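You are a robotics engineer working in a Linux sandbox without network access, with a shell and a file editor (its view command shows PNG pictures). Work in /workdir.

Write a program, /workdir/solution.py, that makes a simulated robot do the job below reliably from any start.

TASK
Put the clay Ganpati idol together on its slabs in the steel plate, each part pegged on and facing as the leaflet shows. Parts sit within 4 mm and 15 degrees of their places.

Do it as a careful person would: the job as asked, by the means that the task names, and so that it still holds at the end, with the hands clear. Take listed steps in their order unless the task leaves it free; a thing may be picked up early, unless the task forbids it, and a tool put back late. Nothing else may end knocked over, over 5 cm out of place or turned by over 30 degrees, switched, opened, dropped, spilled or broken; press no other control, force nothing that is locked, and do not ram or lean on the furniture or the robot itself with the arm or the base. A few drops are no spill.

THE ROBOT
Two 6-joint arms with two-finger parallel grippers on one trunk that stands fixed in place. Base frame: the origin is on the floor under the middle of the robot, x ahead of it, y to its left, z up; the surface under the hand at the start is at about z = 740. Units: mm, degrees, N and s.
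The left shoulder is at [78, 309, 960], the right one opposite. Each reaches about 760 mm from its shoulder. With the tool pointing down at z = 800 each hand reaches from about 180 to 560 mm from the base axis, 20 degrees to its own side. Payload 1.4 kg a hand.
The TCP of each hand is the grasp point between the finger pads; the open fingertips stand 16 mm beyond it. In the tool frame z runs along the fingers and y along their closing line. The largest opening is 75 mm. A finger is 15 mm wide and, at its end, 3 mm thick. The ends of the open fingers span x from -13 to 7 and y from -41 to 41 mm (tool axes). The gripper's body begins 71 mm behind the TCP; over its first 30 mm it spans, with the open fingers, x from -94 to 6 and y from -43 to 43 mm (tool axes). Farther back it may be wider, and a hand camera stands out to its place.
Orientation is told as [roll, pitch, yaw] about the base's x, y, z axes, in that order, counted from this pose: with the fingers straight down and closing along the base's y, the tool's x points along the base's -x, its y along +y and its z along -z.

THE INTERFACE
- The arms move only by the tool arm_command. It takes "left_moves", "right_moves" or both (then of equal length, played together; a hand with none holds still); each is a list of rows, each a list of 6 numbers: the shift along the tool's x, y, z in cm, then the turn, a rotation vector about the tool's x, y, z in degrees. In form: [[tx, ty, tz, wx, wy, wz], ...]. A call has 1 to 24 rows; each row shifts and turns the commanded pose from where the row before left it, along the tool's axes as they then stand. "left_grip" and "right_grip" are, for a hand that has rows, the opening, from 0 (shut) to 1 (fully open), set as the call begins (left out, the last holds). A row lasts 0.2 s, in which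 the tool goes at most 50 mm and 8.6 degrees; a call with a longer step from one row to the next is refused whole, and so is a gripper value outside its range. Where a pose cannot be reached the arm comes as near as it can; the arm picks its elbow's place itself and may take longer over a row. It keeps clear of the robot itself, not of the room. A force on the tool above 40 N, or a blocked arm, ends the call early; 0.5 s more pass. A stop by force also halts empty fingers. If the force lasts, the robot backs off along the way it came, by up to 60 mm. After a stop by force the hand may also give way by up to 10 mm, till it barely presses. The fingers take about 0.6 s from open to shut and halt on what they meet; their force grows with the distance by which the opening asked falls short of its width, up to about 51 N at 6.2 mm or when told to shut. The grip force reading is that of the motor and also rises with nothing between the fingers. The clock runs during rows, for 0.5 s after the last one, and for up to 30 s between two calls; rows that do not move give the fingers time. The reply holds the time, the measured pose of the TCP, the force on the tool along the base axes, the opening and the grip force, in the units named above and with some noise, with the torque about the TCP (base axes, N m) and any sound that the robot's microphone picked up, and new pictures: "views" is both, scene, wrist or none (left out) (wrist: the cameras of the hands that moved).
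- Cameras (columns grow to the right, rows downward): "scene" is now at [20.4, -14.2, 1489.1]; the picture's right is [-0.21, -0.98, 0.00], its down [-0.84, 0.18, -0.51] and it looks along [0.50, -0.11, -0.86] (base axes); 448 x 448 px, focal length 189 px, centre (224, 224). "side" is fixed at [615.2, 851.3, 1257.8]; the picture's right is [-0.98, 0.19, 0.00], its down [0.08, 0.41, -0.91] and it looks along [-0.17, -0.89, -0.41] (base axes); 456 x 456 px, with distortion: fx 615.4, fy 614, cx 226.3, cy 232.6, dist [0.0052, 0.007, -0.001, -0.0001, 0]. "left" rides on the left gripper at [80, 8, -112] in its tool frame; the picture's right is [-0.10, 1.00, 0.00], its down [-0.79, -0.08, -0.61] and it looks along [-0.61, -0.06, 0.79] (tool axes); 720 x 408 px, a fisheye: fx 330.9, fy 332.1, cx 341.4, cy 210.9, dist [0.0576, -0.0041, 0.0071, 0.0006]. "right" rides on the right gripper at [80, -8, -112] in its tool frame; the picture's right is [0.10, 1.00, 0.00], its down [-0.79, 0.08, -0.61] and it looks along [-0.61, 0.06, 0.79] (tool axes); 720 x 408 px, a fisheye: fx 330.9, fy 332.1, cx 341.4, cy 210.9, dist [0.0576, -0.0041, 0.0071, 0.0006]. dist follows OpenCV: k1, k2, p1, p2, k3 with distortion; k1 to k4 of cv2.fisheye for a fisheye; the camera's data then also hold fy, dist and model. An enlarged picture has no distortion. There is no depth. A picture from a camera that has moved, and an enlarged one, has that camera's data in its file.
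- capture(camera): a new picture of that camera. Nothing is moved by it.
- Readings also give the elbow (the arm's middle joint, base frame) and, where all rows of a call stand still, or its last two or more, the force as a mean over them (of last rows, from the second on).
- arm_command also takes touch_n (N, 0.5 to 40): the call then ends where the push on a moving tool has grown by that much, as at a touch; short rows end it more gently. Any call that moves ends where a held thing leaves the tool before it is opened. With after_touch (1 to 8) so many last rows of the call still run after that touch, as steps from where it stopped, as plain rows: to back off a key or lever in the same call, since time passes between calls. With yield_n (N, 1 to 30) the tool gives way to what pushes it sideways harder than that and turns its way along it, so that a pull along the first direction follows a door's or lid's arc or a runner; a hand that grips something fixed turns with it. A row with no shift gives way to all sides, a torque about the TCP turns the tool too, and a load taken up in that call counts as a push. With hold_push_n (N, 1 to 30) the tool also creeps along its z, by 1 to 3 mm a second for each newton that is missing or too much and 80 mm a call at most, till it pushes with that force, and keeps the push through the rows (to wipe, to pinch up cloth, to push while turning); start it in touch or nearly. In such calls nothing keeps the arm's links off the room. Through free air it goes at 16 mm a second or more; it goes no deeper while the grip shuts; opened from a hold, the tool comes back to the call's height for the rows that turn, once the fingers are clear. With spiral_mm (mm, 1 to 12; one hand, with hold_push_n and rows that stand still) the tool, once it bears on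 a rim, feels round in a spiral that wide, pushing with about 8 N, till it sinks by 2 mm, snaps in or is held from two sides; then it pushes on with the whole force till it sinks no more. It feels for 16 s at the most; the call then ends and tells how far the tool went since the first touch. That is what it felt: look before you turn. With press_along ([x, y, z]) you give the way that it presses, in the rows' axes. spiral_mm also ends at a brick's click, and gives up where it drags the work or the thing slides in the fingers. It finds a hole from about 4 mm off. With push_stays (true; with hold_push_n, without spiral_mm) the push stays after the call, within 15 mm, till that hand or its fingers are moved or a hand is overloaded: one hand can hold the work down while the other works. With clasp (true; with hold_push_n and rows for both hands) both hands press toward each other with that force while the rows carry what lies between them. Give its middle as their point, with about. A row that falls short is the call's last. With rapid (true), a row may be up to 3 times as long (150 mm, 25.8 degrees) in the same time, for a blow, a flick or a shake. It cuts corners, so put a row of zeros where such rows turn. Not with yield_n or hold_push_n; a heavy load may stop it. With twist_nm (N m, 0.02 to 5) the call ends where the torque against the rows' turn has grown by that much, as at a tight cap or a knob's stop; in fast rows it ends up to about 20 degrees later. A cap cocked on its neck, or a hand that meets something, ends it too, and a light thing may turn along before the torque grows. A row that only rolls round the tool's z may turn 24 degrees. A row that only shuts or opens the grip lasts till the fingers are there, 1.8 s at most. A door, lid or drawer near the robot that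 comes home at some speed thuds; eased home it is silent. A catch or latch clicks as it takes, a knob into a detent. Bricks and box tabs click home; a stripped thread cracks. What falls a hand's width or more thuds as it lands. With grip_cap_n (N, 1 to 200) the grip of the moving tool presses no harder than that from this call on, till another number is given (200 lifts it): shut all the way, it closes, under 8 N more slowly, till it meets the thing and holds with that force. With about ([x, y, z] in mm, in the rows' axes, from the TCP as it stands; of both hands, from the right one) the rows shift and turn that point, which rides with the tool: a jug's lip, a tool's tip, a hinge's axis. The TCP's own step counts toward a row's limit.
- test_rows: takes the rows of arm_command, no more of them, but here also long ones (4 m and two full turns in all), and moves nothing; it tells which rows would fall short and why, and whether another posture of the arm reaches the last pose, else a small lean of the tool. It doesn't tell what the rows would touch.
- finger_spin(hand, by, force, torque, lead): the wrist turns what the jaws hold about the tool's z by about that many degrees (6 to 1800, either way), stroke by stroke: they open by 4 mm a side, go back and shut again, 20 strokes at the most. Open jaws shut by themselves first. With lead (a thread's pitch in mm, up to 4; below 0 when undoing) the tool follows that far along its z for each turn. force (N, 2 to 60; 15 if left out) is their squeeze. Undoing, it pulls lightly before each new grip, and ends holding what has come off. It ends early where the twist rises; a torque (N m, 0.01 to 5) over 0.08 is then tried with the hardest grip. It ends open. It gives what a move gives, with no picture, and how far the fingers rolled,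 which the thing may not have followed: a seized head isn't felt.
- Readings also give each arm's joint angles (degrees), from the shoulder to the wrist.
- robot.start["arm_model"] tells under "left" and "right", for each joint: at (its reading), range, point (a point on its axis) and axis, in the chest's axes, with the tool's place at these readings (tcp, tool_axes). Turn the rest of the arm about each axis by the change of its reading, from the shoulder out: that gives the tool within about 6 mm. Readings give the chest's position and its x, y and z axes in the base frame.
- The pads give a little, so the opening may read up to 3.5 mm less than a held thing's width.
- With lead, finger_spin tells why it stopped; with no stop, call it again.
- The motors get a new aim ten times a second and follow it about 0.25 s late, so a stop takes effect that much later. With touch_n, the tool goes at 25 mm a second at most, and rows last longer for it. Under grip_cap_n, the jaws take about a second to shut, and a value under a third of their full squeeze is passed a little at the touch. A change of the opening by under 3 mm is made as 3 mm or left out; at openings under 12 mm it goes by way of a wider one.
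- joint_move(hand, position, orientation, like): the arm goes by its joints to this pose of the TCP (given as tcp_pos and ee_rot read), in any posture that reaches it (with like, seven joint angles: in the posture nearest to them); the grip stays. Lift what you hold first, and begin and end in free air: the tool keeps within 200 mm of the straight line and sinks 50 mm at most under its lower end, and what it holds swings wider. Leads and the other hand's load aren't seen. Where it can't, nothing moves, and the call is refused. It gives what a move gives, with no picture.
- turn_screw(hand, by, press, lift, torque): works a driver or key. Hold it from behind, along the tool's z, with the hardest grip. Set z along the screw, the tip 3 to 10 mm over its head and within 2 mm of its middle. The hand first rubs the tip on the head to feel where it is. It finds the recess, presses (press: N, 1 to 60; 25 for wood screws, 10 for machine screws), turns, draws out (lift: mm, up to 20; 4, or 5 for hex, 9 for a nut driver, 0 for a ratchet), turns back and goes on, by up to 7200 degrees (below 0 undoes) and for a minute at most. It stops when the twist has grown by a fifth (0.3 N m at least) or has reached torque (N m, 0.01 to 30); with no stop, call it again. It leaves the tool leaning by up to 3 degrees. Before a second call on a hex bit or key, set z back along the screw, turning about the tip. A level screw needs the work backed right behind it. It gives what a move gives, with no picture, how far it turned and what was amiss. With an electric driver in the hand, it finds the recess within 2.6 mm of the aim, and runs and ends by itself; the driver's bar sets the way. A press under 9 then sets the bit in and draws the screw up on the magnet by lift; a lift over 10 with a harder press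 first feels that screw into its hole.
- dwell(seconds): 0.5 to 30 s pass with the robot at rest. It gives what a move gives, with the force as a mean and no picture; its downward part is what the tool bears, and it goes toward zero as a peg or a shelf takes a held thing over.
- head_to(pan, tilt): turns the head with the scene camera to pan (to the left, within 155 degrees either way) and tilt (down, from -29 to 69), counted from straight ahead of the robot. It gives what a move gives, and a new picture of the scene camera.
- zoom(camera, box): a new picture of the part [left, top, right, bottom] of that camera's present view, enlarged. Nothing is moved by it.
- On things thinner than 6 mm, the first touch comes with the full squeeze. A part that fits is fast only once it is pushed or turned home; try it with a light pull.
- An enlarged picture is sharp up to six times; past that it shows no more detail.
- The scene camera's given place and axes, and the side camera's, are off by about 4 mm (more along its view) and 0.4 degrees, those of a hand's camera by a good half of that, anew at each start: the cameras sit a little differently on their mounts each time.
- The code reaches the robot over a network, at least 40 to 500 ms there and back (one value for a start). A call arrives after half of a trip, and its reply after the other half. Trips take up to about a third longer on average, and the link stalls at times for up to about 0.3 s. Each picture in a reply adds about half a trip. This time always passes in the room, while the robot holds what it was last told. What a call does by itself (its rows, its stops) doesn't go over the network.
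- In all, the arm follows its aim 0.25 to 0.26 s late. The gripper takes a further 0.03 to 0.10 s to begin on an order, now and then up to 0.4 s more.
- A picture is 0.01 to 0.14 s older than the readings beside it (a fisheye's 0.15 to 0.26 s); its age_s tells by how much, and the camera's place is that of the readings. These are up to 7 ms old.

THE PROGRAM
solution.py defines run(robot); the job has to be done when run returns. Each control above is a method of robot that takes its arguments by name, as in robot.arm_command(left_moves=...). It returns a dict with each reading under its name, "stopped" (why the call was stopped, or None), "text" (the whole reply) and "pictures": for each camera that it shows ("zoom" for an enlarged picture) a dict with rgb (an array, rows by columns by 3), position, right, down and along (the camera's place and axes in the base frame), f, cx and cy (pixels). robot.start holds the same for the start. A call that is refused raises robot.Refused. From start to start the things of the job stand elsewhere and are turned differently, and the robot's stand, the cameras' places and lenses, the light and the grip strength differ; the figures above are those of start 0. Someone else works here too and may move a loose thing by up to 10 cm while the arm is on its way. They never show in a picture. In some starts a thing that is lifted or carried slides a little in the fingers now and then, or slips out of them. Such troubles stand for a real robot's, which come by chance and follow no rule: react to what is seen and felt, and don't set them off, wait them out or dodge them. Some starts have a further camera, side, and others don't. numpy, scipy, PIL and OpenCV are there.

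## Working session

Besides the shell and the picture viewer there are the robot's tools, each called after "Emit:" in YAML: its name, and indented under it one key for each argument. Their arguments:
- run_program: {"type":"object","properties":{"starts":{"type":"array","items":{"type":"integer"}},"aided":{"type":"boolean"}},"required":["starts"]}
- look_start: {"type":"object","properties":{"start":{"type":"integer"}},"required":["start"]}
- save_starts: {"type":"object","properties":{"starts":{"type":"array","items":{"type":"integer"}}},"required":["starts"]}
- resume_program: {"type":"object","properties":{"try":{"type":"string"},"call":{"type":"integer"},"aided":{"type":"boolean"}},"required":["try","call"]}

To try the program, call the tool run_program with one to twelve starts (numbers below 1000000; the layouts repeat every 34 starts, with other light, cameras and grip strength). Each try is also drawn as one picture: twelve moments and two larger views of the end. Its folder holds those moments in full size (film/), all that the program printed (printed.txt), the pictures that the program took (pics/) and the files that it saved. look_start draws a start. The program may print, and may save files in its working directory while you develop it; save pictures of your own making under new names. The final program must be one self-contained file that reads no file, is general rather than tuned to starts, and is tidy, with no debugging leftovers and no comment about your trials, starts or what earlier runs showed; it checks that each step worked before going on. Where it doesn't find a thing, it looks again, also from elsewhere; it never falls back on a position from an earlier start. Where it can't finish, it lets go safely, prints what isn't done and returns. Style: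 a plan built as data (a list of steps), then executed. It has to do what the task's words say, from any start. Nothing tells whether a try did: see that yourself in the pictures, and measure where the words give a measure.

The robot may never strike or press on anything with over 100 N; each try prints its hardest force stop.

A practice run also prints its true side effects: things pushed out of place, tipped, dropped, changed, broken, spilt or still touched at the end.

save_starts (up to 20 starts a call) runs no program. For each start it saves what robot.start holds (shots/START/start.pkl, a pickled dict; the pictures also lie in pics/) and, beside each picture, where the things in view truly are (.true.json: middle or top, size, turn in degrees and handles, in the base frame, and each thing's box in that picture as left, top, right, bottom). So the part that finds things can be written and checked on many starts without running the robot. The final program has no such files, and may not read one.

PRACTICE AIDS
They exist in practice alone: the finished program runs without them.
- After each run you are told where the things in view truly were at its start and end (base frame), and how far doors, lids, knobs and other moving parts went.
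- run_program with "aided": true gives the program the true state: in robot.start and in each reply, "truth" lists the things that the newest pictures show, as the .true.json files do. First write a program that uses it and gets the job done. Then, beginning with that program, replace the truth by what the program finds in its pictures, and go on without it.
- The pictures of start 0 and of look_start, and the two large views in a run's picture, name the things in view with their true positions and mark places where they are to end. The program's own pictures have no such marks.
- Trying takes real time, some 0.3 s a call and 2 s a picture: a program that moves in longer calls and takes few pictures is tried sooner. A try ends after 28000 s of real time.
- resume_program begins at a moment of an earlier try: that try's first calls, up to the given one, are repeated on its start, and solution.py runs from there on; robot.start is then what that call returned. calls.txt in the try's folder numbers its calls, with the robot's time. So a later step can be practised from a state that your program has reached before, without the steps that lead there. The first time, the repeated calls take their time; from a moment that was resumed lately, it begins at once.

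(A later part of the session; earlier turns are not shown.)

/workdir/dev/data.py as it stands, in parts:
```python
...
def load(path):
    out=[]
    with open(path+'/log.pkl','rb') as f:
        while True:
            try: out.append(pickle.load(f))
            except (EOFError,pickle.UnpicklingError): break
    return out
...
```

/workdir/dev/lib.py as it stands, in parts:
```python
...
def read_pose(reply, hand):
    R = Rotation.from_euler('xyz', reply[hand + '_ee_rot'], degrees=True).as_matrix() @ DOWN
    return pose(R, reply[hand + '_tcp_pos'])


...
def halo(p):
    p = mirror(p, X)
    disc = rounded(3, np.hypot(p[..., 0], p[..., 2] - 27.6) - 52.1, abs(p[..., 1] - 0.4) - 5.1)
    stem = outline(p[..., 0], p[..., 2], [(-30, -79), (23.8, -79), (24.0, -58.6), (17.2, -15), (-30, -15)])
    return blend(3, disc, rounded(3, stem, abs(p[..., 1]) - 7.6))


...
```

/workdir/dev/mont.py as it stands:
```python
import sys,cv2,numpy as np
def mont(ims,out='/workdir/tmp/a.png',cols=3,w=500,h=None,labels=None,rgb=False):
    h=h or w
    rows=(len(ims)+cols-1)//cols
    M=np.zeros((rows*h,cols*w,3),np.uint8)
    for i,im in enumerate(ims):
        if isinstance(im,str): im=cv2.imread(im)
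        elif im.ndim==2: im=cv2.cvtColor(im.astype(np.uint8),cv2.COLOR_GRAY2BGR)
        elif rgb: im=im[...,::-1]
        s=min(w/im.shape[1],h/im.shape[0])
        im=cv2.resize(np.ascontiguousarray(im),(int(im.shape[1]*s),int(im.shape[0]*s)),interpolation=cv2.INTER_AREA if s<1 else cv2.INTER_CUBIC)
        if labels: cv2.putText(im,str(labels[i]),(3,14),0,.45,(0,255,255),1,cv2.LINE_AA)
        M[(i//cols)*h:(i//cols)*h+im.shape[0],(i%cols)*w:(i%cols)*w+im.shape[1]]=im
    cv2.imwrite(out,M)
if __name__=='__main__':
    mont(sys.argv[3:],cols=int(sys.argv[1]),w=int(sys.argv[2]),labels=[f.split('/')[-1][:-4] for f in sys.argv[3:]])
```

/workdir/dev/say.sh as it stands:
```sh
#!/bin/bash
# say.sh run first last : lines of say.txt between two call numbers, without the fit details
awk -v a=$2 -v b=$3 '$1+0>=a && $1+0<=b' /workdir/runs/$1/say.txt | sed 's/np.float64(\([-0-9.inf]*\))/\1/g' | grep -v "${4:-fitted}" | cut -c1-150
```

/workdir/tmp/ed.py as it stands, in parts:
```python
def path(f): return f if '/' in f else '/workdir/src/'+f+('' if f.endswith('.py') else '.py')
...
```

Emit:
run_program:
  starts: [102,103,105,108,110,112,113,116,117,120]

```text
start 102: the program ran to its end; ended at 5201 s after 3263 calls; force stops 0; side effects: idol ear left on the floor; picture: runs/022_start102/film.png
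truly, at the start (base frame, mm): idol base middle [475.0, -196.0, 760.0], turned -89.0 degrees; belly ball middle [478.0, 40.0, 780.0], turned -90.0 degrees; chest piece middle [479.0, -447.0, 773.0], turned -78.0 degrees; right leg middle [274.0, 16.0, 759.0], turned 156.0 degrees; blessing arm middle [333.0, 289.0, 764.0], turned 82.0 degrees; bolster middle [485.0, 199.0, 763.0], turned -9.0 degrees; ear middle [435.0, 265.0, 745.0], turned 167.0 degrees; left leg middle [372.0, -429.0, 769.0], turned 33.0 degrees; open-handed arm middle [353.0, -543.0, 776.0], turned -90.0 degrees; bolster middle [438.0, -559.0, 763.0], turned -23.0 degrees; ear middle [533.0, -400.0, 773.0], turned 99.0 degrees; elephant head middle [685.0, 66.0, 767.0], turned -27.0 degrees; trunk middle [516.0, 125.0, 768.0], turned -61.0 degrees; crown middle [679.0, -526.0, 762.0], turned -91.0 degrees; little modak middle [372.0, -610.0, 763.0], turned 117.0 degrees; little mouse middle [303.0, 221.0, 761.0], turned -162.0 degrees
truly, at the end (base frame, mm): idol base middle [475.0, -196.0, 760.0], turned -89.0 degrees; belly ball middle [487.0, -196.0, 795.0], turned -87.0 degrees; chest piece middle [486.0, -196.0, 831.0], turned -88.0 degrees; right leg middle [464.0, -158.0, 784.0], turned -88.0 degrees; blessing arm middle [467.0, -142.0, 814.0], turned -89.0 degrees; bolster middle [519.0, -139.0, 778.0], turned 91.0 degrees; ear middle [487.0, -149.0, 860.0], turned 93.0 degrees; left leg middle [464.0, -233.0, 784.0], turned -89.0 degrees; open-handed arm middle [459.0, -249.0, 814.0], turned -89.0 degrees; bolster middle [521.0, -252.0, 778.0], turned 92.0 degrees; ear middle [-147.0, 567.0, 5.0], turned 99.0 degrees; elephant head middle [484.0, -196.0, 866.0], turned -90.0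 degrees; trunk middle [462.0, -205.0, 835.0], turned -89.0 degrees; crown middle [487.0, -196.0, 901.0], turned -93.0 degrees; little modak middle [429.0, -248.0, 810.0], turned 176.0 degrees; little mouse middle [405.0, -233.0, 764.0], turned -89.0 degrees
right ear: the right arm stopped in row 6 (right hand): the held thing left the tool; the commanded pose is now the measured one
right ear: the fingers did not close on it as they should
left ear: it has slipped out of the fingers
left ear: it is nowhere to be seen

start 103: the program ran to its end; ended at 3089 s after 1881 calls; force stops 0; side effects: none; picture: runs/022_start103/film.png
truly, at the start (base frame, mm): idol base middle [518.0, -149.0, 760.0], turned -88.0 degrees; belly ball middle [528.0, 90.0, 780.0], turned -90.0 degrees; chest piece middle [496.0, -403.0, 773.0], turned -98.0 degrees; right leg middle [348.0, 61.0, 769.0], turned 89.0 degrees; blessing arm middle [411.0, 201.0, 776.0], turned -90.0 degrees; bolster middle [492.0, 280.0, 763.0], turned -97.0 degrees; ear middle [476.0, 359.0, 745.0], turned -39.0 degrees; left leg middle [407.0, -387.0, 769.0], turned -96.0 degrees; open-handed arm middle [402.0, -481.0, 776.0], turned -90.0 degrees; bolster middle [490.0, -530.0, 763.0], turned -86.0 degrees; ear middle [589.0, -457.0, 773.0], turned -93.0 degrees; elephant head middle [626.0, 53.0, 778.0], turned -85.0 degrees; trunk middle [744.0, 140.0, 756.0], turned 104.0 degrees; crown middle [706.0, -455.0, 762.0], turned -130.0 degrees; little modak middle [341.0, -579.0, 751.0], turned -126.0 degrees; little mouse middle [387.0, 348.0, 749.0], turned 25.0 degrees
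truly, at the end (base frame, mm): idol base middle [518.0, -149.0, 760.0], turned -88.0 degrees; belly ball middle [530.0, -149.0, 795.0], turned -88.0 degrees; chest piece middle [530.0, -148.0, 831.0], turned -87.0 degrees; right leg middle [506.0, -111.0, 784.0], turned -86.0 degrees; blessing arm middle [508.0, -96.0, 814.0], turned -89.0 degrees; bolster middle [561.0, -92.0, 778.0], turned -89.0 degrees; ear middle [530.0, -101.0, 860.0], turned 92.0 degrees; left leg middle [508.0, -187.0, 784.0], turned -88.0 degrees; open-handed arm middle [503.0, -202.0, 814.0], turned -89.0 degrees; bolster middle [565.0, -203.0, 778.0], turned -87.0 degrees; ear middle [534.0, -195.0, 860.0], turned -89.0 degrees; elephant head middle [528.0, -148.0, 866.0], turned -90.0 degrees; trunk middle [506.0, -157.0, 835.0], turned -87.0 degrees; crown middle [531.0, -148.0, 901.0], turned -123.0 degrees; little modak middle [474.0, -201.0, 810.0], turned -152.0 degrees; little mouse middle [450.0, -188.0, 764.0], turned -89.0 degrees
The idol is put together.

start 105: the program ran to its end; ended at 5146 s after 3340 calls; force stops 0; side effects: none; picture: runs/022_start105/film.png
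truly, at the start (base frame, mm): idol base middle [533.0, -240.0, 760.0], turned -90.0 degrees; belly ball middle [511.0, -13.0, 780.0], turned -90.0 degrees; chest piece middle [563.0, -449.0, 773.0], turned 153.0 degrees; right leg middle [385.0, -35.0, 769.0], turned 8.0 degrees; blessing arm middle [350.0, 86.0, 776.0], turned -31.0 degrees; bolster middle [589.0, 224.0, 751.0], turned 9.0 degrees; ear middle [487.0, 96.0, 773.0], turned 13.0 degrees; left leg middle [404.0, -498.0, 769.0], turned -11.0 degrees; open-handed arm middle [402.0, -581.0, 776.0], turned -90.0 degrees; bolster middle [523.0, -585.0, 763.0], turned 79.0 degrees; ear middle [587.0, -628.0, 773.0], turned -74.0 degrees; elephant head middle [727.0, 42.0, 767.0], turned 39.0 degrees; trunk middle [623.0, 149.0, 771.0], turned -72.0 degrees; crown middle [732.0, -547.0, 762.0], turned 111.0 degrees; little modak middle [349.0, -665.0, 763.0], turned -162.0 degrees; little mouse middle [550.0, 118.0, 761.0], turned -117.0 degrees
truly, at the end (base frame, mm): idol base middle [533.0, -240.0, 760.0], turned -90.0 degrees; belly ball middle [545.0, -240.0, 795.0], turned -90.0 degrees; chest piece middle [544.0, -239.0, 831.0], turned -88.0 degrees; right leg middle [521.0, -203.0, 784.0], turned -91.0 degrees; blessing arm middle [525.0, -187.0, 814.0], turned -89.0 degrees; bolster middle [578.0, -296.0, 778.0], turned -90.0 degrees; ear middle [546.0, -193.0, 861.0], turned 89.0 degrees; left leg middle [521.0, -277.0, 784.0], turned -89.0 degrees; open-handed arm middle [515.0, -292.0, 814.0], turned -92.0 degrees; bolster middle [578.0, -184.0, 778.0], turned 91.0 degrees; ear middle [548.0, -287.0, 860.0], turned -88.0 degrees; elephant head middle [542.0, -239.0, 866.0], turned -91.0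 degrees; trunk middle [519.0, -248.0, 835.0], turned -91.0 degrees; crown middle [754.0, -545.0, 762.0], turned 138.0 degrees; little modak middle [487.0, -290.0, 810.0], turned -160.0 degrees; little mouse middle [463.0, -276.0, 764.0], turned -90.0 degrees
left bolster: it has slid in the fingers
left bolster: it has slid in the fingers
head: it has slid in the fingers
head: it has slid in the fingers
head: it has slid in the fingers
crown: there is no way to take it
crown: there is no way to take it
crown: there is no way to take it
crown: the fingers did not close on it as they should
crown: the fingers did not close on it as they should
crown: there is no way to take it
crown: there is no way to take it
crown: there is no way to take it
crown: there is no way to take it

start 108: the program ran to its end; ended at 3408 s after 2176 calls; force stops 0; side effects: none; picture: runs/022_start108/film.png
truly, at the start (base frame, mm): idol base middle [433.0, -140.0, 760.0], turned -90.0 degrees; belly ball middle [428.0, 90.0, 780.0], turned -90.0 degrees; chest piece middle [421.0, -356.0, 773.0], turned -29.0 degrees; right leg middle [237.0, 76.0, 766.0], turned -113.0 degrees; blessing arm middle [334.0, 200.0, 776.0], turned -23.0 degrees; bolster middle [301.0, 315.0, 751.0], turned 178.0 degrees; ear middle [429.0, 341.0, 745.0], turned -65.0 degrees; left leg middle [312.0, -348.0, 769.0], turned -64.0 degrees; open-handed arm middle [301.0, -483.0, 776.0], turned -87.0 degrees; bolster middle [391.0, -527.0, 763.0], turned -83.0 degrees; ear middle [418.0, -469.0, 773.0], turned 152.0 degrees; elephant head middle [544.0, 154.0, 778.0], turned 117.0 degrees; trunk middle [614.0, 92.0, 756.0], turned -18.0 degrees; crown middle [517.0, -352.0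, 774.0], turned -87.0 degrees; little modak middle [262.0, -522.0, 763.0], turned -105.0 degrees; little mouse middle [245.0, 351.0, 749.0], turned -66.0 degrees
truly, at the end (base frame, mm): idol base middle [433.0, -140.0, 760.0], turned -90.0 degrees; belly ball middle [444.0, -140.0, 795.0], turned -91.0 degrees; chest piece middle [444.0, -140.0, 831.0], turned -89.0 degrees; right leg middle [421.0, -102.0, 784.0], turned -90.0 degrees; blessing arm middle [425.0, -86.0, 814.0], turned -90.0 degrees; bolster middle [478.0, -84.0, 778.0], turned 90.0 degrees; ear middle [349.0, 143.0, 757.0], turned 28.0 degrees; left leg middle [421.0, -178.0, 784.0], turned -91.0 degrees; open-handed arm middle [416.0, -194.0, 814.0], turned -90.0 degrees; bolster middle [478.0, -196.0, 778.0], turned 89.0 degrees; ear middle [446.0, -93.0, 860.0], turned 91.0 degrees; elephant head middle [442.0, -141.0, 866.0], turned -89.0 degrees; trunk middle [419.0, -150.0, 835.0], turned -90.0 degrees; crown middle [444.0, -140.0, 901.0], turned -44.0 degrees; little modak middle [386.0, -193.0, 810.0], turned -164.0 degrees; little mouse middle [363.0, -176.0, 764.0], turned -90.0 degrees
right leg: the right arm finds no way
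trunk: the fingers met something on their way
left ear: the fingers did not close on it as they should
left ear: the right camera cannot get there
left ear: the right camera cannot get there
left ear: the right camera cannot get there
left ear: the right camera cannot get there
left ear: the right camera cannot get there
left ear: the right camera cannot get there
left ear: the right camera cannot get there
left ear: the right camera cannot get there
left ear: the right camera cannot get there
left ear: the right camera cannot get there
left ear: the right camera cannot get there

start 110: the program ran to its end; ended at 3247 s after 2144 calls; force stops 0; side effects: none; picture: runs/022_start110/film.png
truly, at the start (base frame, mm): idol base middle [510.0, -90.0, 760.0], turned -89.0 degrees; belly ball middle [528.0, 140.0, 780.0], turned -90.0 degrees; chest piece middle [510.0, -377.0, 773.0], turned -124.0 degrees; right leg middle [370.0, 135.0, 769.0], turned -28.0 degrees; blessing arm middle [388.0, 360.0, 764.0], turned 134.0 degrees; bolster middle [357.0, 301.0, 763.0], turned -174.0 degrees; ear middle [538.0, 254.0, 773.0], turned 158.0 degrees; left leg middle [398.0, -356.0, 769.0], turned -76.0 degrees; open-handed arm middle [402.0, -431.0, 776.0], turned -90.0 degrees; bolster middle [492.0, -466.0, 763.0], turned -7.0 degrees; ear middle [555.0, -479.0, 773.0], turned 146.0 degrees; elephant head middle [647.0, 155.0, 778.0], turned 14.0 degrees; trunk middle [756.0, 282.0, 756.0], turned 123.0 degrees; crown middle [623.0, -310.0, 774.0], turned -90.0 degrees; little modak middle [442.0, -506.0, 763.0], turned -88.0 degrees; little mouse middle [461.0, 399.0, 749.0], turned 3.0 degrees
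truly, at the end (base frame, mm): idol base middle [510.0, -90.0, 760.0], turned -89.0 degrees; belly ball middle [521.0, -90.0, 795.0], turned -88.0 degrees; chest piece middle [521.0, -90.0, 831.0], turned -87.0 degrees; right leg middle [497.0, -52.0, 784.0], turned -89.0 degrees; blessing arm middle [500.0, -36.0, 814.0], turned -90.0 degrees; bolster middle [554.0, -33.0, 778.0], turned -90.0 degrees; ear middle [525.0, -137.0, 860.0], turned -91.0 degrees; left leg middle [499.0, -128.0, 784.0], turned -90.0 degrees; open-handed arm middle [494.0, -143.0, 814.0], turned -90.0 degrees; bolster middle [556.0, -145.0, 778.0], turned 92.0 degrees; ear middle [521.0, -42.0, 860.0], turned 91.0 degrees; elephant head middle [518.0, -90.0, 866.0], turned -86.0 degrees; trunk middle [496.0, -101.0, 835.0], turned -86.0 degrees; crown middle [521.0, -90.0, 901.0], turned -54.0 degrees; little modak middle [465.0, -141.0, 810.0], turned -112.0 degrees; little mouse middle [440.0, -127.0, 764.0], turned -87.0 degrees
left ear: the fingers did not close on it as they should
left ear: it has slid in the fingers
The idol is put together.

start 112: the program ran to its end; ended at 2779 s after 1979 calls; force stops 0; side effects: none; picture: runs/022_start112/film.png
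truly, at the start (base frame, mm): idol base middle [409.0, -252.0, 760.0], turned -90.0 degrees; belly ball middle [428.0, -10.0, 780.0], turned -90.0 degrees; chest piece middle [434.0, -465.0, 773.0], turned 19.0 degrees; right leg middle [259.0, 18.0, 769.0], turned -82.0 degrees; blessing arm middle [255.0, 208.0, 764.0], turned 88.0 degrees; bolster middle [350.0, 203.0, 757.0], turned -127.0 degrees; ear middle [432.0, 221.0, 745.0], turned -107.0 degrees; left leg middle [324.0, -490.0, 769.0], turned -128.0 degrees; open-handed arm middle [302.0, -581.0, 776.0], turned -90.0 degrees; bolster middle [390.0, -630.0, 763.0], turned -86.0 degrees; ear middle [472.0, -544.0, 773.0], turned -165.0 degrees; elephant head middle [543.0, 12.0, 778.0], turned -160.0 degrees; trunk middle [599.0, 187.0, 756.0], turned 166.0 degrees; crown middle [624.0, -515.0, 762.0], turned 172.0 degrees; little modak middle [236.0, -623.0, 752.0], turned -73.0 degrees; little mouse middle [433.0, 124.0, 761.0], turned -83.0 degrees
truly, at the end (base frame, mm): idol base middle [409.0, -252.0, 760.0], turned -90.0 degrees; belly ball middle [421.0, -252.0, 795.0], turned -88.0 degrees; chest piece middle [421.0, -252.0, 831.0], turned -88.0 degrees; right leg middle [397.0, -214.0, 784.0], turned -91.0 degrees; blessing arm middle [401.0, -199.0, 814.0], turned -90.0 degrees; bolster middle [455.0, -196.0, 778.0], turned -90.0 degrees; ear middle [422.0, -204.0, 860.0], turned 92.0 degrees; left leg middle [398.0, -290.0, 784.0], turned -91.0 degrees; open-handed arm middle [392.0, -305.0, 814.0], turned -89.0 degrees; bolster middle [453.0, -308.0, 778.0], turned 90.0 degrees; ear middle [424.0, -299.0, 860.0], turned -91.0 degrees; elephant head middle [419.0, -252.0, 866.0],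 turned -87.0 degrees; trunk middle [397.0, -262.0, 835.0], turned -87.0 degrees; crown middle [422.0, -252.0, 901.0], turned -168.0 degrees; little modak middle [363.0, -304.0, 810.0], turned -79.0 degrees; little mouse middle [339.0, -288.0, 764.0], turned -91.0 degrees
left ear: it has slid in the fingers
modak: the fingers met something on their way
The idol is put together.

start 113: the program ran to its end; ended at 3845 s after 2329 calls; force stops 0; side effects: none; picture: runs/022_start113/film.png
truly, at the start (base frame, mm): idol base middle [476.0, -238.0, 760.0], turned -90.0 degrees; belly ball middle [473.0, -8.0, 780.0], turned -88.0 degrees; chest piece middle [478.0, -485.0, 773.0], turned -78.0 degrees; right leg middle [315.0, -7.0, 769.0], turned -62.0 degrees; blessing arm middle [459.0, 125.0, 776.0], turned 151.0 degrees; bolster middle [335.0, 202.0, 757.0], turned -114.0 degrees; ear middle [478.0, 226.0, 745.0], turned 175.0 degrees; left leg middle [375.0, -498.0, 769.0], turned 121.0 degrees; open-handed arm middle [352.0, -581.0, 776.0], turned -90.0 degrees; bolster middle [503.0, -559.0, 763.0], turned -164.0 degrees; ear middle [435.0, -625.0, 773.0], turned -9.0 degrees; elephant head middle [544.0, 104.0, 778.0], turned 105.0 degrees; trunk middle [633.0, 89.0, 750.0], turned 28.0 degrees; crown middle [666.0, -513.0, 762.0], turned -41.0 degrees; little modak middle [300.0, -683.0, 751.0], turned 174.0 degrees; little mouse middle [356.0, 145.0, 761.0], turned 12.0 degrees
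truly, at the end (base frame, mm): idol base middle [476.0, -238.0, 760.0], turned -90.0 degrees; belly ball middle [488.0, -238.0, 795.0], turned -87.0 degrees; chest piece middle [488.0, -238.0, 831.0], turned -88.0 degrees; right leg middle [464.0, -200.0, 784.0], turned -89.0 degrees; blessing arm middle [467.0, -185.0, 814.0], turned -89.0 degrees; bolster middle [522.0, -293.0, 778.0], turned -88.0 degrees; ear middle [489.0, -190.0, 860.0], turned 91.0 degrees; left leg middle [465.0, -276.0, 784.0], turned -90.0 degrees; open-handed arm middle [459.0, -291.0, 814.0], turned -92.0 degrees; bolster middle [521.0, -182.0, 778.0], turned -89.0 degrees; ear middle [491.0, -285.0, 860.0], turned -90.0 degrees; elephant head middle [486.0, -237.0, 866.0], turned -89.0 degrees; trunk middle [633.0, 89.0, 750.0], turned 28.0 degrees; crown middle [488.0, -237.0, 901.0], turned -18.0 degrees; little modak middle [430.0, -288.0, 810.0], turned -34.0 degrees; little mouse middle [406.0, -275.0, 764.0], turned -85.0 degrees
left bolster: it is not where it was seen
trunk: there is no way to take it
trunk: there is no way to take it
trunk: there is no way to take it
trunk: there is no way to take it
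trunk: there is no way to take it
trunk: there is no way to take it
trunk: there is no way to take it
halo: the right arm finds no way
trunk: there is no way to take it
trunk: there is no way to take it
trunk: there is no way to take it
trunk: there is no way to take it
trunk: there is no way to take it

start 116: the program ran to its end; ended at 4014 s after 2837 calls; force stops 0; side effects: none; picture: runs/022_start116/film.png
truly, at the start (base frame, mm): idol base middle [417.0, -181.0, 760.0], turned -89.0 degrees; belly ball middle [420.0, 44.0, 780.0], turned -91.0 degrees; chest piece middle [464.0, -425.0, 773.0], turned 14.0 degrees; right leg middle [285.0, 65.0, 769.0], turned 144.0 degrees; blessing arm middle [473.0, 211.0, 776.0], turned 82.0 degrees; bolster middle [372.0, 145.0, 763.0], turned 108.0 degrees; ear middle [344.0, 322.0, 745.0], turned 18.0 degrees; left leg middle [335.0, -408.0, 769.0], turned -166.0 degrees; open-handed arm middle [302.0, -531.0, 776.0], turned -90.0 degrees; bolster middle [491.0, -501.0, 763.0], turned -75.0 degrees; ear middle [430.0, -588.0, 773.0], turned -61.0 degrees; elephant head middle [585.0, 87.0, 771.0], turned 76.0 degrees; trunk middle [586.0, 205.0, 751.0], turned 24.0 degrees; crown middle [612.0, -498.0, 762.0], turned -167.0 degrees; little modak middle [283.0, -595.0, 763.0], turned -90.0 degrees; little mouse middle [268.0, 179.0, 761.0], turned 175.0 degrees
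truly, at the end (base frame, mm): idol base middle [417.0, -181.0, 760.0], turned -89.0 degrees; belly ball middle [428.0, -181.0, 795.0], turned -88.0 degrees; chest piece middle [428.0, -181.0, 831.0], turned -89.0 degrees; right leg middle [404.0, -144.0, 784.0], turned -88.0 degrees; blessing arm middle [407.0, -129.0, 814.0], turned -88.0 degrees; bolster middle [461.0, -124.0, 778.0], turned 92.0 degrees; ear middle [433.0, -228.0, 860.0], turned -84.0 degrees; left leg middle [406.0, -219.0, 784.0], turned -88.0 degrees; open-handed arm middle [402.0, -234.0, 814.0], turned -91.0 degrees; bolster middle [463.0, -236.0, 778.0], turned 92.0 degrees; ear middle [429.0, -134.0, 860.0], turned 93.0 degrees; elephant head middle [427.0, -181.0, 866.0], turned -88.0 degrees; trunk middle [404.0, -191.0, 835.0], turned -89.0 degrees; crown middle [429.0, -181.0, 901.0], turned -126.0 degrees; little modak middle [373.0, -232.0, 810.0], turned -19.0 degrees; little mouse middle [347.0, -220.0, 764.0], turned -89.0 degrees
left bolster: it is not where it was seen
trunk: it is nowhere to be seen
The idol is put together.

start 117: the program ran to its end; ended at 3342 s after 2453 calls; force stops 0; side effects: none; picture: runs/022_start117/film.png
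truly, at the start (base frame, mm): idol base middle [489.0, -80.0, 760.0], turned -89.0 degrees; belly ball middle [528.0, 140.0, 780.0], turned -90.0 degrees; chest piece middle [524.0, -302.0, 773.0], turned -82.0 degrees; right leg middle [333.0, 133.0, 764.0], turned 109.0 degrees; blessing arm middle [494.0, 324.0, 776.0], turned 108.0 degrees; bolster middle [570.0, 248.0, 763.0], turned -176.0 degrees; ear middle [527.0, 365.0, 745.0], turned 137.0 degrees; left leg middle [404.0, -331.0, 769.0], turned -99.0 degrees; open-handed arm middle [394.0, -425.0, 776.0], turned -93.0 degrees; bolster middle [504.0, -383.0, 763.0], turned -34.0 degrees; ear middle [558.0, -476.0, 773.0], turned 112.0 degrees; elephant head middle [723.0, 237.0, 766.0], turned 112.0 degrees; trunk middle [656.0, 230.0, 756.0], turned -69.0 degrees; crown middle [621.0, -314.0, 774.0], turned -93.0 degrees; little modak middle [376.0, -525.0, 751.0], turned -26.0 degrees; little mouse middle [361.0, 363.0, 749.0], turned 101.0 degrees
truly, at the end (base frame, mm): idol base middle [489.0, -80.0, 760.0], turned -89.0 degrees; belly ball middle [500.0, -80.0, 795.0], turned -162.0 degrees; chest piece middle [500.0, -81.0, 831.0], turned -89.0 degrees; right leg middle [476.0, -42.0, 784.0], turned -87.0 degrees; blessing arm middle [479.0, -27.0, 814.0], turned -88.0 degrees; bolster middle [533.0, -23.0, 778.0], turned -86.0 degrees; ear middle [501.0, -33.0, 860.0], turned 93.0 degrees; left leg middle [479.0, -119.0, 784.0], turned -90.0 degrees; open-handed arm middle [473.0, -134.0, 814.0], turned -89.0 degrees; bolster middle [535.0, -135.0, 778.0], turned -91.0 degrees; ear middle [503.0, -128.0, 860.0], turned -90.0 degrees; elephant head middle [498.0, -81.0, 866.0], turned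 -89.0 degrees; trunk middle [474.0, -90.0, 835.0], turned -89.0 degrees; crown middle [501.0, -81.0, 901.0], turned -79.0 degrees; little modak middle [444.0, -133.0, 810.0], turned 41.0 degrees; little mouse middle [419.0, -119.0, 764.0], turned -90.0 degrees
belly: the left arm stopped in row 6 (left hand): the arm was blocked; the commanded pose is now the measured one
belly: the left arm stopped in row 6 (left hand): the arm was blocked; the commanded pose is now the measured one
head: the left arm stopped in row 6 (left hand): the arm was blocked (hand on something outside); the commanded pose is now the measured one
left ear: the fingers did not close on it as they should
left ear: it has slid in the fingers
left ear: it has slid in the fingers
The idol is put together.

start 120: the program ran to its end; ended at 4058 s after 2648 calls; force stops 0; side effects: idol trunk on the floor; idol halo is still touched; picture: runs/022_start120/film.png
truly, at the start (base frame, mm): idol base middle [433.0, -190.0, 760.0], turned -90.0 degrees; belly ball middle [428.0, 40.0, 780.0], turned -90.0 degrees; chest piece middle [419.0, -422.0, 773.0], turned 124.0 degrees; right leg middle [242.0, 94.0, 768.0], turned -28.0 degrees; blessing arm middle [310.0, 194.0, 776.0], turned -19.0 degrees; bolster middle [328.0, 305.0, 751.0], turned 118.0 degrees; ear middle [240.0, 311.0, 745.0], turned 37.0 degrees; left leg middle [297.0, -437.0, 769.0], turned -98.0 degrees; open-handed arm middle [288.0, -531.0, 776.0], turned -92.0 degrees; bolster middle [375.0, -583.0, 763.0], turned -88.0 degrees; ear middle [413.0, -505.0, 773.0], turned 104.0 degrees; elephant head middle [621.0, 168.0, 767.0], turned -177.0 degrees; trunk middle [502.0, 242.0, 768.0],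 turned 129.0 degrees; crown middle [514.0, -417.0, 774.0], turned -92.0 degrees; little modak middle [273.0, -616.0, 763.0], turned -91.0 degrees; little mouse middle [462.0, 259.0, 748.0], turned -9.0 degrees
truly, at the end (base frame, mm): idol base middle [433.0, -189.0, 760.0], turned -90.0 degrees; belly ball middle [445.0, -189.0, 795.0], turned -179.0 degrees; chest piece middle [445.0, -189.0, 831.0], turned -91.0 degrees; right leg middle [422.0, -152.0, 784.0], turned -90.0 degrees; blessing arm middle [426.0, -136.0, 814.0], turned -90.0 degrees; bolster middle [478.0, -245.0, 778.0], turned -89.0 degrees; ear middle [447.0, -237.0, 860.0], turned -87.0 degrees; left leg middle [422.0, -226.0, 784.0], turned -90.0 degrees; open-handed arm middle [416.0, -242.0, 814.0], turned -90.0 degrees; bolster middle [478.0, -133.0, 778.0], turned 90.0 degrees; ear middle [448.0, -142.0, 860.0], turned 90.0 degrees; elephant head middle [443.0, -189.0, 866.0], turned -91.0 degrees; trunk middle [221.0, -574.0, 13.0], turned -46.0 degrees; crown middle [445.0, -189.0, 901.0], turned -70.0 degrees; little modak middle [387.0, -240.0, 810.0], turned -114.0 degrees; little mouse middle [363.0, -225.0, 764.0], turned -90.0 degrees
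belly: the right arm stopped in row 5 (right hand): the held thing left the tool; the commanded pose is now the measured one
mouse: the right arm stopped in row 4 (right hand): the held thing left the tool; the commanded pose is now the measured one
mouse: it has slid in the fingers
chest: the right arm stopped in row 5 (right hand): the held thing left the tool; the commanded pose is now the measured one
head: the fingers met something on their way
head: the fingers met something on their way
trunk: the right arm stopped in row 11 (right hand): the held thing left the tool; the commanded pose is now the measured one
trunk: there is no way to take it
trunk: there is no way to take it
trunk: there is no way to take it
trunk: there is no way to take it
trunk: there is no way to take it
halo: it does not lie in the fingers as it did
halo: it does not go onto its peg
```

```bash
cd /workdir
bash dev/say.sh 022_start102 0 9999 "fitted\|shares\|seen \|direct\|detours\|base \|calibrated" | awk '/STATE right ear/{f=1} f' | head -70
```

```text
1564 t2566 STATE right ear cpu 255
1575 t2583 PICK ear right 14 0
1583 t2604 sighted 0.97 [ 0.6  1.2 -1. ] [0.4 0.4 0.7]
1591 t2615 sighted 0.97 [-0.2  0.4  0.2] [0.4 0.3 0.4]
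1600 t2632 gripped 14.2 14.6 21.2 [-0.5  1.2 -1.5]
1607 t2642 load 1 0.8 [ 0.4 -0.  -0.3] [-1.2 -1.6  0.4] 14.3
1607 t2642 STATE right ear cpu 265
1607 t2642 onward [(0.9, 'seat')]
1613 t2655 STOPPED stopped in row 6 (right hand): the held thing left the tool; the commanded pose is now the measured one
1614 t2658 TROUBLE right ear the right arm stopped in row 6 (right hand): the held thing left the tool; the commanded pose is now the measured one
1618 t2662 STATE right ear cpu 266
1649 t2712 AUDIT right bolster 0.82 [0.5 0.6]; left bolster 0.94 [0.4 1.3]; belly 0.89 [0.7 0.6]; right leg 0.88 [1.  1.4]; left leg 0.92 [0.9 0.3]; m
1649 t2712 STATE right ear cpu 271
1659 t2730 PICK ear left 43 7
1666 t2753 sighted 0.93 [-0.6 -1.1  0.2] [ 2.1 -0.9  0.3]
1671 t2760 sighted 0.94 [ 0.1  1.  -0.3] [ 2.2 -0.6  0.3]
1679 t2776 STOPPED stopped in row 1 (left hand): the held thing left the tool; the commanded pose is now the measured one
1680 t2777 gripped 42.5 0.0 29.0 [ 8.8 -2.2 10.8]
1687 t2789 TROUBLE right ear the fingers did not close on it as they should
1689 t2791 STATE right ear cpu 287
1698 t2804 PICK ear left 44 9
1703 t2826 sighted 0.99 [0.1 0.2 0.2] [-0.  -0.  -0.1]
1710 t2835 sighted 0.99 [ 0.2 -0.4 -0.1] [-0.  -0.1 -0. ]
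1718 t2850 gripped 43.7 40.1 19.7 [ 2.  -0.3  3.8]
1723 t2857 load 1 0.99 [ 2.7 -0.2 -0.8] [-0.2  1.7  5. ] 40.1
1723 t2857 STATE right ear cpu 301
1723 t2857 onward [(38.3, 'rest'), (10.9, 'pass')]
1731 t2869 load 1 0.99 [-0.4  0.3 -1.1] [-0.4  0.2  0.3] 40.1
1738 t2880 sighted 0.98 [1.  2.3 2. ] [ 0.2 -0.2 -0. ]
1743 t2892 sighted 0.97 [-0.3  1.   1.3] [1.2 0.1 0.1]
1749 t2900 sighted 0.96 [-0.2 -0.3  0.2] [0.  0.1 0.1]
1756 t2912 gripped 5.0 6.1 16.9 [ 0.5  0.4 -0.4]
1764 t2925 load 1 0.97 [ 0.6  0.3 -0.6] [-1.1  0.1 -0.2] 6.1
1764 t2925 STATE right ear cpu 303
1764 t2925 onward [(0.6, 'seat')]
1771 t2935 load 1 0.92 [ 0.9 -0.2 -0.1] [-0.7 -0.4 -0.2] 6.1
1798 t2979 lowered -0.73
1812 t2997 STATE left ear cpu 309
1829 t3022 PICK ear right 15 14
1839 t3054 sighted 0.97 [0.1 1.  0.3] [0.2 0.7 0. ]
1844 t3061 sighted 0.89 [-0.   0.2  0.1] [0.  0.2 0.1]
1853 t3078 gripped 14.5 13.6 17.8 [-0.7  1.2  5.1]
1863 t3095 load 1 0.78 [-2.9 -3.1 -1.6] [13.9 -5.6 -1.4] 13.3
1863 t3095 STATE left ear cpu 328
1863 t3095 onward [(34.6, 'rest'), (24.5, 'rest'), (17.1, 'pass')]
1870 t3107 load 1 0.96 [ 0.3  0.5 -1.2] [ 1.1 -0.7 -0.8] 13.3
1876 t3115 sighted 0.57 [-4.7 -1.3 -5.3] [-0.1 -0.3  0.7]
1881 t3123 sighted 0.76 [-0.   1.1  1.4] [ 0.3  0.3 -0.5]
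1887 t3131 sighted 0.76 [-0.1 -0.1  0.3] [-0.   0.1 -0.2]
1894 t3144 gripped 41.0 39.1 19.7 [-0.4 -0.  -0.4]
1895 t3146 STOPPED stopped in row 2 (left hand): the held thing left the tool; the commanded pose is now the measured one
1902 t3158 TROUBLE left ear it has slipped out of the fingers
1904 t3160 STATE left ear cpu 331
2532 t4071 TROUBLE left ear it is nowhere to be seen
2534 t4074 STATE crown cpu 409
2560 t4116 PICK halo right 10 72
2568 t4139 sighted 0.81 [-0.   1.2 -0.4] [ 0.1 -0.2 -0.2]
2577 t4152 sighted 0.56 [-0.6 -0.6 -0.9] [ 0.1  0.1 -0.1]
2587 t4170 gripped 10.2 8.8 36.7 [-0.6 -1.2 -0.5]
2597 t4187 STATE crown cpu 426
2597 t4187 onward [(40.6, 'rest'), (16.4, 'rest'), (29.4, 'rest')]
2609 t4209 put down 5.2
2616 t4222 STATE crown cpu 427
2632 t4245 PICK crown right 43 47
2640 t4260 sighted 0.94 [-0.9 -0.2  0.3] [-0.1 -0.2 -0. ]
2648 t4271 sighted 0.96 [0.2 1.4 0.1] [ 0.  -0.3 -0. ]
2661 t4290 gripped 43.4 41.8 19.2 [ 1.3 -1.2 -0.3]
2669 t4302 load 1 0.95 [-0.5 -0.6  0.9] [-0.2 -1.5  0.1] 41.8
2669 t4302 STATE crown cpu 433
2669 t4302 onward [(0.7, 'seat')]
```

```bash
cd /workdir; bash dev/say.sh 022_start108 0 9999 "fitted\|shares\|seen \|base \|calibrated" | awk '/STATE left ear/{f=1} f' | head -50; echo; bash dev/say.sh 022_start120 0 9999 "fitted\|shares\|seen \|base \|calibrated" | awk '/STATE trunk/{f=1} f' | head -30
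```

```text
1590 t2487 STATE left ear cpu 271
1600 t2502 direct []
1600 t2502 detours left 21 [(40.0, 'rest'), (17.0, 'pass')]
1600 t2502 detours right 0 []
1600 t2502 PICK ear left 36 36
1608 t2526 sighted 0.89 [-0.1 -0.2  0.4] [ 0.  -0.4  0.3]
1614 t2534 sighted 0.85 [-0.4 -0.5 -0.1] [0.2 0.1 0. ]
1621 t2548 STOPPED stopped in row 3 (left hand): the held thing left the tool; the commanded pose is now the measured one
1622 t2549 gripped 35.6 0.0 1.0 [4.8 5.1 7.4]
1629 t2561 TROUBLE left ear the fingers did not close on it as they should
1631 t2563 STATE left ear cpu 287
1641 t2576 direct [(13.5, 'left')]
1641 t2576 detours left 21 [(42.7, 'rest'), (16.2, 'pass')]
1641 t2576 detours right 0 []
1641 t2576 PICK ear left 43 17
1649 t2602 sighted 0.99 [ 0.  -0.1  0.1] [ 0.1 -0.  -0. ]
1656 t2611 sighted 0.99 [-0.2  1.5 -0.3] [-0.1  0.1  0. ]
1664 t2626 gripped 42.9 41.0 16.2 [3.3 0.2 4.2]
1670 t2636 load 1 0.99 [ 0.8 -0.9 -1. ] [ 0.2  0.3 -2. ] 41.0
1670 t2636 STATE left ear cpu 302
1670 t2636 onward [(4.9, 'seat')]
1682 t2654 load 1 0.98 [-0.1  0.1 -1.1] [-0.6 -0.5 -0.2] 41.0
1682 t2654 TROUBLE left ear the right camera cannot get there
1684 t2658 STATE left ear cpu 303
1684 t2658 onward [(5.0, 'seat')]
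1688 t2660 load 1 1.0 [ 0.2 -0.1  0.2] [ 0.4 -0.3  0.3] 41.0
1688 t2660 TROUBLE left ear the right camera cannot get there
1690 t2663 STATE left ear cpu 304
1690 t2663 onward [(5.0, 'seat')]
1695 t2667 load 1 0.95 [ 0.   0.2 -0.7] [-0.4  0.5 -0.3] 41.0
1695 t2667 TROUBLE left ear the right camera cannot get there
1697 t2670 STATE left ear cpu 305
1697 t2670 onward [(4.9, 'seat')]
1701 t2672 load 1 0.99 [ 0. -0. -0.] [0.2 0.8 0.2] 41.0
1701 t2672 TROUBLE left ear the right camera cannot get there
1703 t2675 STATE left ear cpu 305
1703 t2675 onward [(4.8, 'seat')]
1707 t2678 load 1 0.99 [ 0.1  0.1 -0.1] [-0.1  0.  -0.1] 41.0
1707 t2678 TROUBLE left ear the right camera cannot get there
1709 t2681 STATE crown cpu 306
1709 t2681 onward [(36.1, 'rest'), (18.0, 'rest')]
1717 t2692 load 1 0.99 [ 0.1 -0.9  0.7] [ 0.1 -0.2 -0.2] 41.0
1730 t2716 put down -1.03
1736 t2726 STATE crown cpu 307
1745 t2738 direct [(4.9, 'right')]
1745 t2738 PICK crown right 43 12
1752 t2757 sighted 0.89 [ 0.  -1.7 -0.3] [ 0.1 -0.2  0.1]
1758 t2764 sighted 0.87 [ 0.1  1.  -0.4] [-0.1 -0.2  0. ]
1766 t2779 gripped 43.4 41.7 16.2 [-0.4 -0.3 -0.6]
1772 t2787 load 1 0.89 [-0.6 -0.6  0.9] [-0.  -0.9  0.4] 41.7

1763 t2586 STATE trunk cpu 301
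1773 t2600 direct []
1773 t2600 detours left 55 [(39.6, 'rest'), (13.5, 'pass')]
1773 t2600 detours right 0 []
1773 t2600 PICK trunk left 19 19
1778 t2622 sighted 0.99 [-0.9 -1.9 -1.1] [0.3 0.2 0. ]
1785 t2630 sighted 0.99 [ 0.2 -0.4 -0.1] [ 0.   0.1 -0. ]
1797 t2648 gripped 19.4 18.3 17.3 [-0.9 -0.8 -1.6]
1802 t2654 load 1 0.98 [-0.2 -0.6  0. ] [-0.3  0.3 -0.4] 18.3
1802 t2654 STATE trunk cpu 317
1802 t2654 onward [(11.3, 'pass')]
1810 t2669 load 1 0.98 [0.  1.3 0.7] [0.  0.7 0. ] 18.3
1817 t2679 sighted 0.93 [0.2 2.6 2. ] [-0.5  0.3 -0.2]
1822 t2689 sighted 0.82 [ 0.4  0.1 -0.6] [-0.3 -0.3 -0. ]
1828 t2696 sighted 0.83 [ 0.2 -0.1  0.1] [-0.2 -0.  -0.1]
1834 t2706 gripped 8.7 9.3 34.2 [2.2 1.7 0.5]
1843 t2718 load 1 0.96 [ 1.  -0.1 -1.2] [-0.8  1.2 -0.6] 9.3
1843 t2718 STATE trunk cpu 319
1843 t2718 onward [(2.3, 'seat')]
1847 t2724 STOPPED stopped in row 11 (right hand): the held thing left the tool; the commanded pose is now the measured one
1848 t2726 TROUBLE trunk the right arm stopped in row 11 (right hand): the held thing left the tool; the commanded pose is now the measured one
1852 t2730 STATE trunk cpu 320
1878 t2769 AUDIT right bolster 0.94 [0.2 0.8]; left bolster 0.89 [0.3 1.1]; belly 0.95 [0.8 0.6]; right leg 0.86 [0.7 0.6]; left leg 0.87 [0.9 0.3]; m
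1878 t2769 STATE trunk cpu 324
1886 t2780 direct []
1886 t2780 detours left 0 []
1886 t2780 detours right 0 []
1886 t2780 TROUBLE trunk there is no way to take it
1888 t2812 STATE trunk cpu 354
1898 t2825 direct []
```

```bash
cd /workdir; python dev/show.py 022_start102 1666 1671 1839 1844 1863 1870 1876 1881 1887; ls runs/022_start102 runs/022_start102/film; sed -n 1890,1912p runs/022_start102/calls.txt | cut -c1-200; cat > tmp/rd.py <<'E'
"""rd.py run a b: readings of calls"""
import sys; sys.path.insert(0,'/workdir/dev')
from data import *
np.set_printoptions(precision=1,suppress=True,linewidth=220)
for e in load('/workdir/runs/'+sys.argv[1]):
    if e['_name'] in('arm_command','joint_move') and int(sys.argv[2])<=e['_n']<=int(sys.argv[3]):
        a=e['_args']; h='left' if 'left_moves' in a or a.get('hand')=='left' else 'right'; T=read_pose(e,h)
        print(e['_n'],'t%.1f'%e['t'],h[0],len(a.get(h+'_moves',[])),{k[-8:]:round(v,2) for k,v in a.items() if 'grip' in k},T[:3,3],'z',T[:3,2],'gap',e['left_finger_gap'],e['right_finger_gap'],'F',e[h+'_finger_force'],np.array(e[h+'_ft_force']),(e.get('stopped') or '')[8:70],[l for l in e.get('text','').split('\n') if 'sound' in l])
E
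python tmp/rd.py 022_start102 1888 1912
```

```text
runs/022_start102:
calls.txt
film
film.png
log.pkl
pics
printed.txt
say.txt
solution.py

runs/022_start102/film:
00_0s.png
01_124s.png
02_250s.png
03_596s.png
04_909s.png
05_1378s.png
06_1884s.png
07_2710s.png
08_3167s.png
09_3747s.png
10_4376s.png
11_5201s.png
1890 3137.2 s arm_command
1891 3138.9 s arm_command
1892 3140.1 s arm_command
1893 3142.2 s arm_command
1894 3143.5 s arm_command
1895 3146.1 s arm_command
1896 3148.4 s arm_command
1897 3150.1 s arm_command
1898 3151.8 s arm_command
1899 3153.5 s arm_command
1900 3155.3 s arm_command
1901 3156.6 s arm_command
1902 3157.8 s arm_command
1903 3158.9 s arm_command
1904 3159.9 s arm_command
1905 3160.4 s test_rows
1906 3163.8 s arm_command
1907 3165.3 s arm_command
1908 3166.6 s arm_command
1909 3167.0 s zoom
1910 3167.7 s test_rows
1911 3173.3 s arm_command
1912 3173.7 s test_rows
1888 t3133.9 l 3 {} [351.2  93.7 949.9] z [-0.1 -0.8 -0.5] gap 52.0 13.3 F 0.1 [ 0.6 -0.1  0.4]  []
1889 t3135.5 l 4 {} [350.   90.3 945.4] z [-0.1 -0.8 -0.5] gap 52.0 13.3 F 0.1 [ 0.2 -0.6  0.2]  []
1890 t3137.2 l 4 {} [350.1  86.2 944.8] z [-0.1 -0.8 -0.5] gap 52.0 13.3 F 0.0 [0.4 0.2 0. ]  []
1891 t3138.9 l 4 {} [348.9  81.6 941.8] z [-0.1 -0.8 -0.5] gap 52.0 13.3 F 0.0 [-0.2 -0.2  0.3]  []
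1892 t3140.1 l 2 {} [349.3  81.2 941. ] z [-0.1 -0.8 -0.5] gap 52.0 13.3 F 0.1 [0.8 0.6 0.6]  []
1893 t3142.2 l 3 {'ip_cap_n': 20, 'eft_grip': 0.0} [348.6  81.  940.4] z [-0.1 -0.8 -0.5] gap 39.1 13.3 F 19.8 [1.1 0.8 0. ]  []
1894 t3143.5 l 2 {} [348.6  81.  940.3] z [-0.1 -0.8 -0.5] gap 39.1 13.3 F 19.7 [0.5 0.4 0. ]  []
1895 t3146.1 r 2 {'ght_grip': 0.38} [348.6  57.1 955.2] z [ 0.2  0.6 -0.8] gap 0.0 28.6 F 0.0 [-0.1  0.7  0.5] in row 2 (left hand): the held thing left the tool; the comman []
1896 t3148.4 r 7 {} [347.   52.4 957.6] z [ 0.2  0.6 -0.8] gap 0.0 28.6 F 0.1 [-0.1  0.5 -0.8]  []
1897 t3150.1 r 4 {} [346.6  52.4 960.3] z [ 0.2  0.6 -0.8] gap 0.0 28.6 F 0.1 [ 0.8 -0.7 -1.1]  []
1898 t3151.8 r 4 {} [348.3  50.  965.9] z [ 0.2  0.6 -0.8] gap 0.0 28.6 F 0.0 [-0.4  1.3  0.1]  []
1899 t3153.5 r 4 {} [346.8  50.5 967.6] z [ 0.2  0.6 -0.8] gap 0.0 28.6 F 0.1 [0.3 1.  0.6]  []
1900 t3155.3 r 5 {} [336.8  25.2 993. ] z [ 0.2  0.6 -0.8] gap 0.0 28.6 F 0.1 [-0.4  0.1 -0.2]  []
1901 t3156.6 l 2 {} [348.7  81.3 938.1] z [-0.1 -0.8 -0.5] gap 0.0 28.6 F 24.4 [ 0.4 -0.5  0. ]  []
1902 t3157.8 l 2 {} [348.7  81.3 938.1] z [-0.1 -0.8 -0.5] gap 0.0 28.6 F 24.3 [ 0.6 -0.2  0. ]  []
1903 t3158.9 l 1 {} [348.7  81.3 938.1] z [-0.1 -0.8 -0.5] gap 0.0 28.6 F 24.9 [ 0.1 -0.5  0.1]  []
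1904 t3159.9 r 1 {} [337.2  25.1 993.1] z [ 0.2  0.6 -0.8] gap 0.0 28.6 F 0.0 [0.2 0.9 0. ]  []
1906 t3163.8 r 13 {} [ 412.9 -323.3  843.4] z [ 0.3 -0.2 -0.9] gap 0.0 28.6 F 0.1 [ 2.6 -0.2 -0.4]  []
1907 t3165.3 r 1 {'ght_grip': 1.0} [ 412.6 -324.4  842.9] z [ 0.3 -0.2 -0.9] gap 0.0 74.8 F 0.1 [-0.3 -0.1 -0.3]  []
1908 t3166.6 r 2 {} [ 412.5 -324.4  842.9] z [ 0.3 -0.2 -0.9] gap 0.0 74.8 F 0.0 [ 0.7 -0.7  0.8]  []
1911 t3173.3 r 24 {} [ 423.6 -251.2  896. ] z [ 0.2 -0.5 -0.8] gap 0.0 74.8 F 0.0 [-0.5 -0.4 -0.3]  []
```

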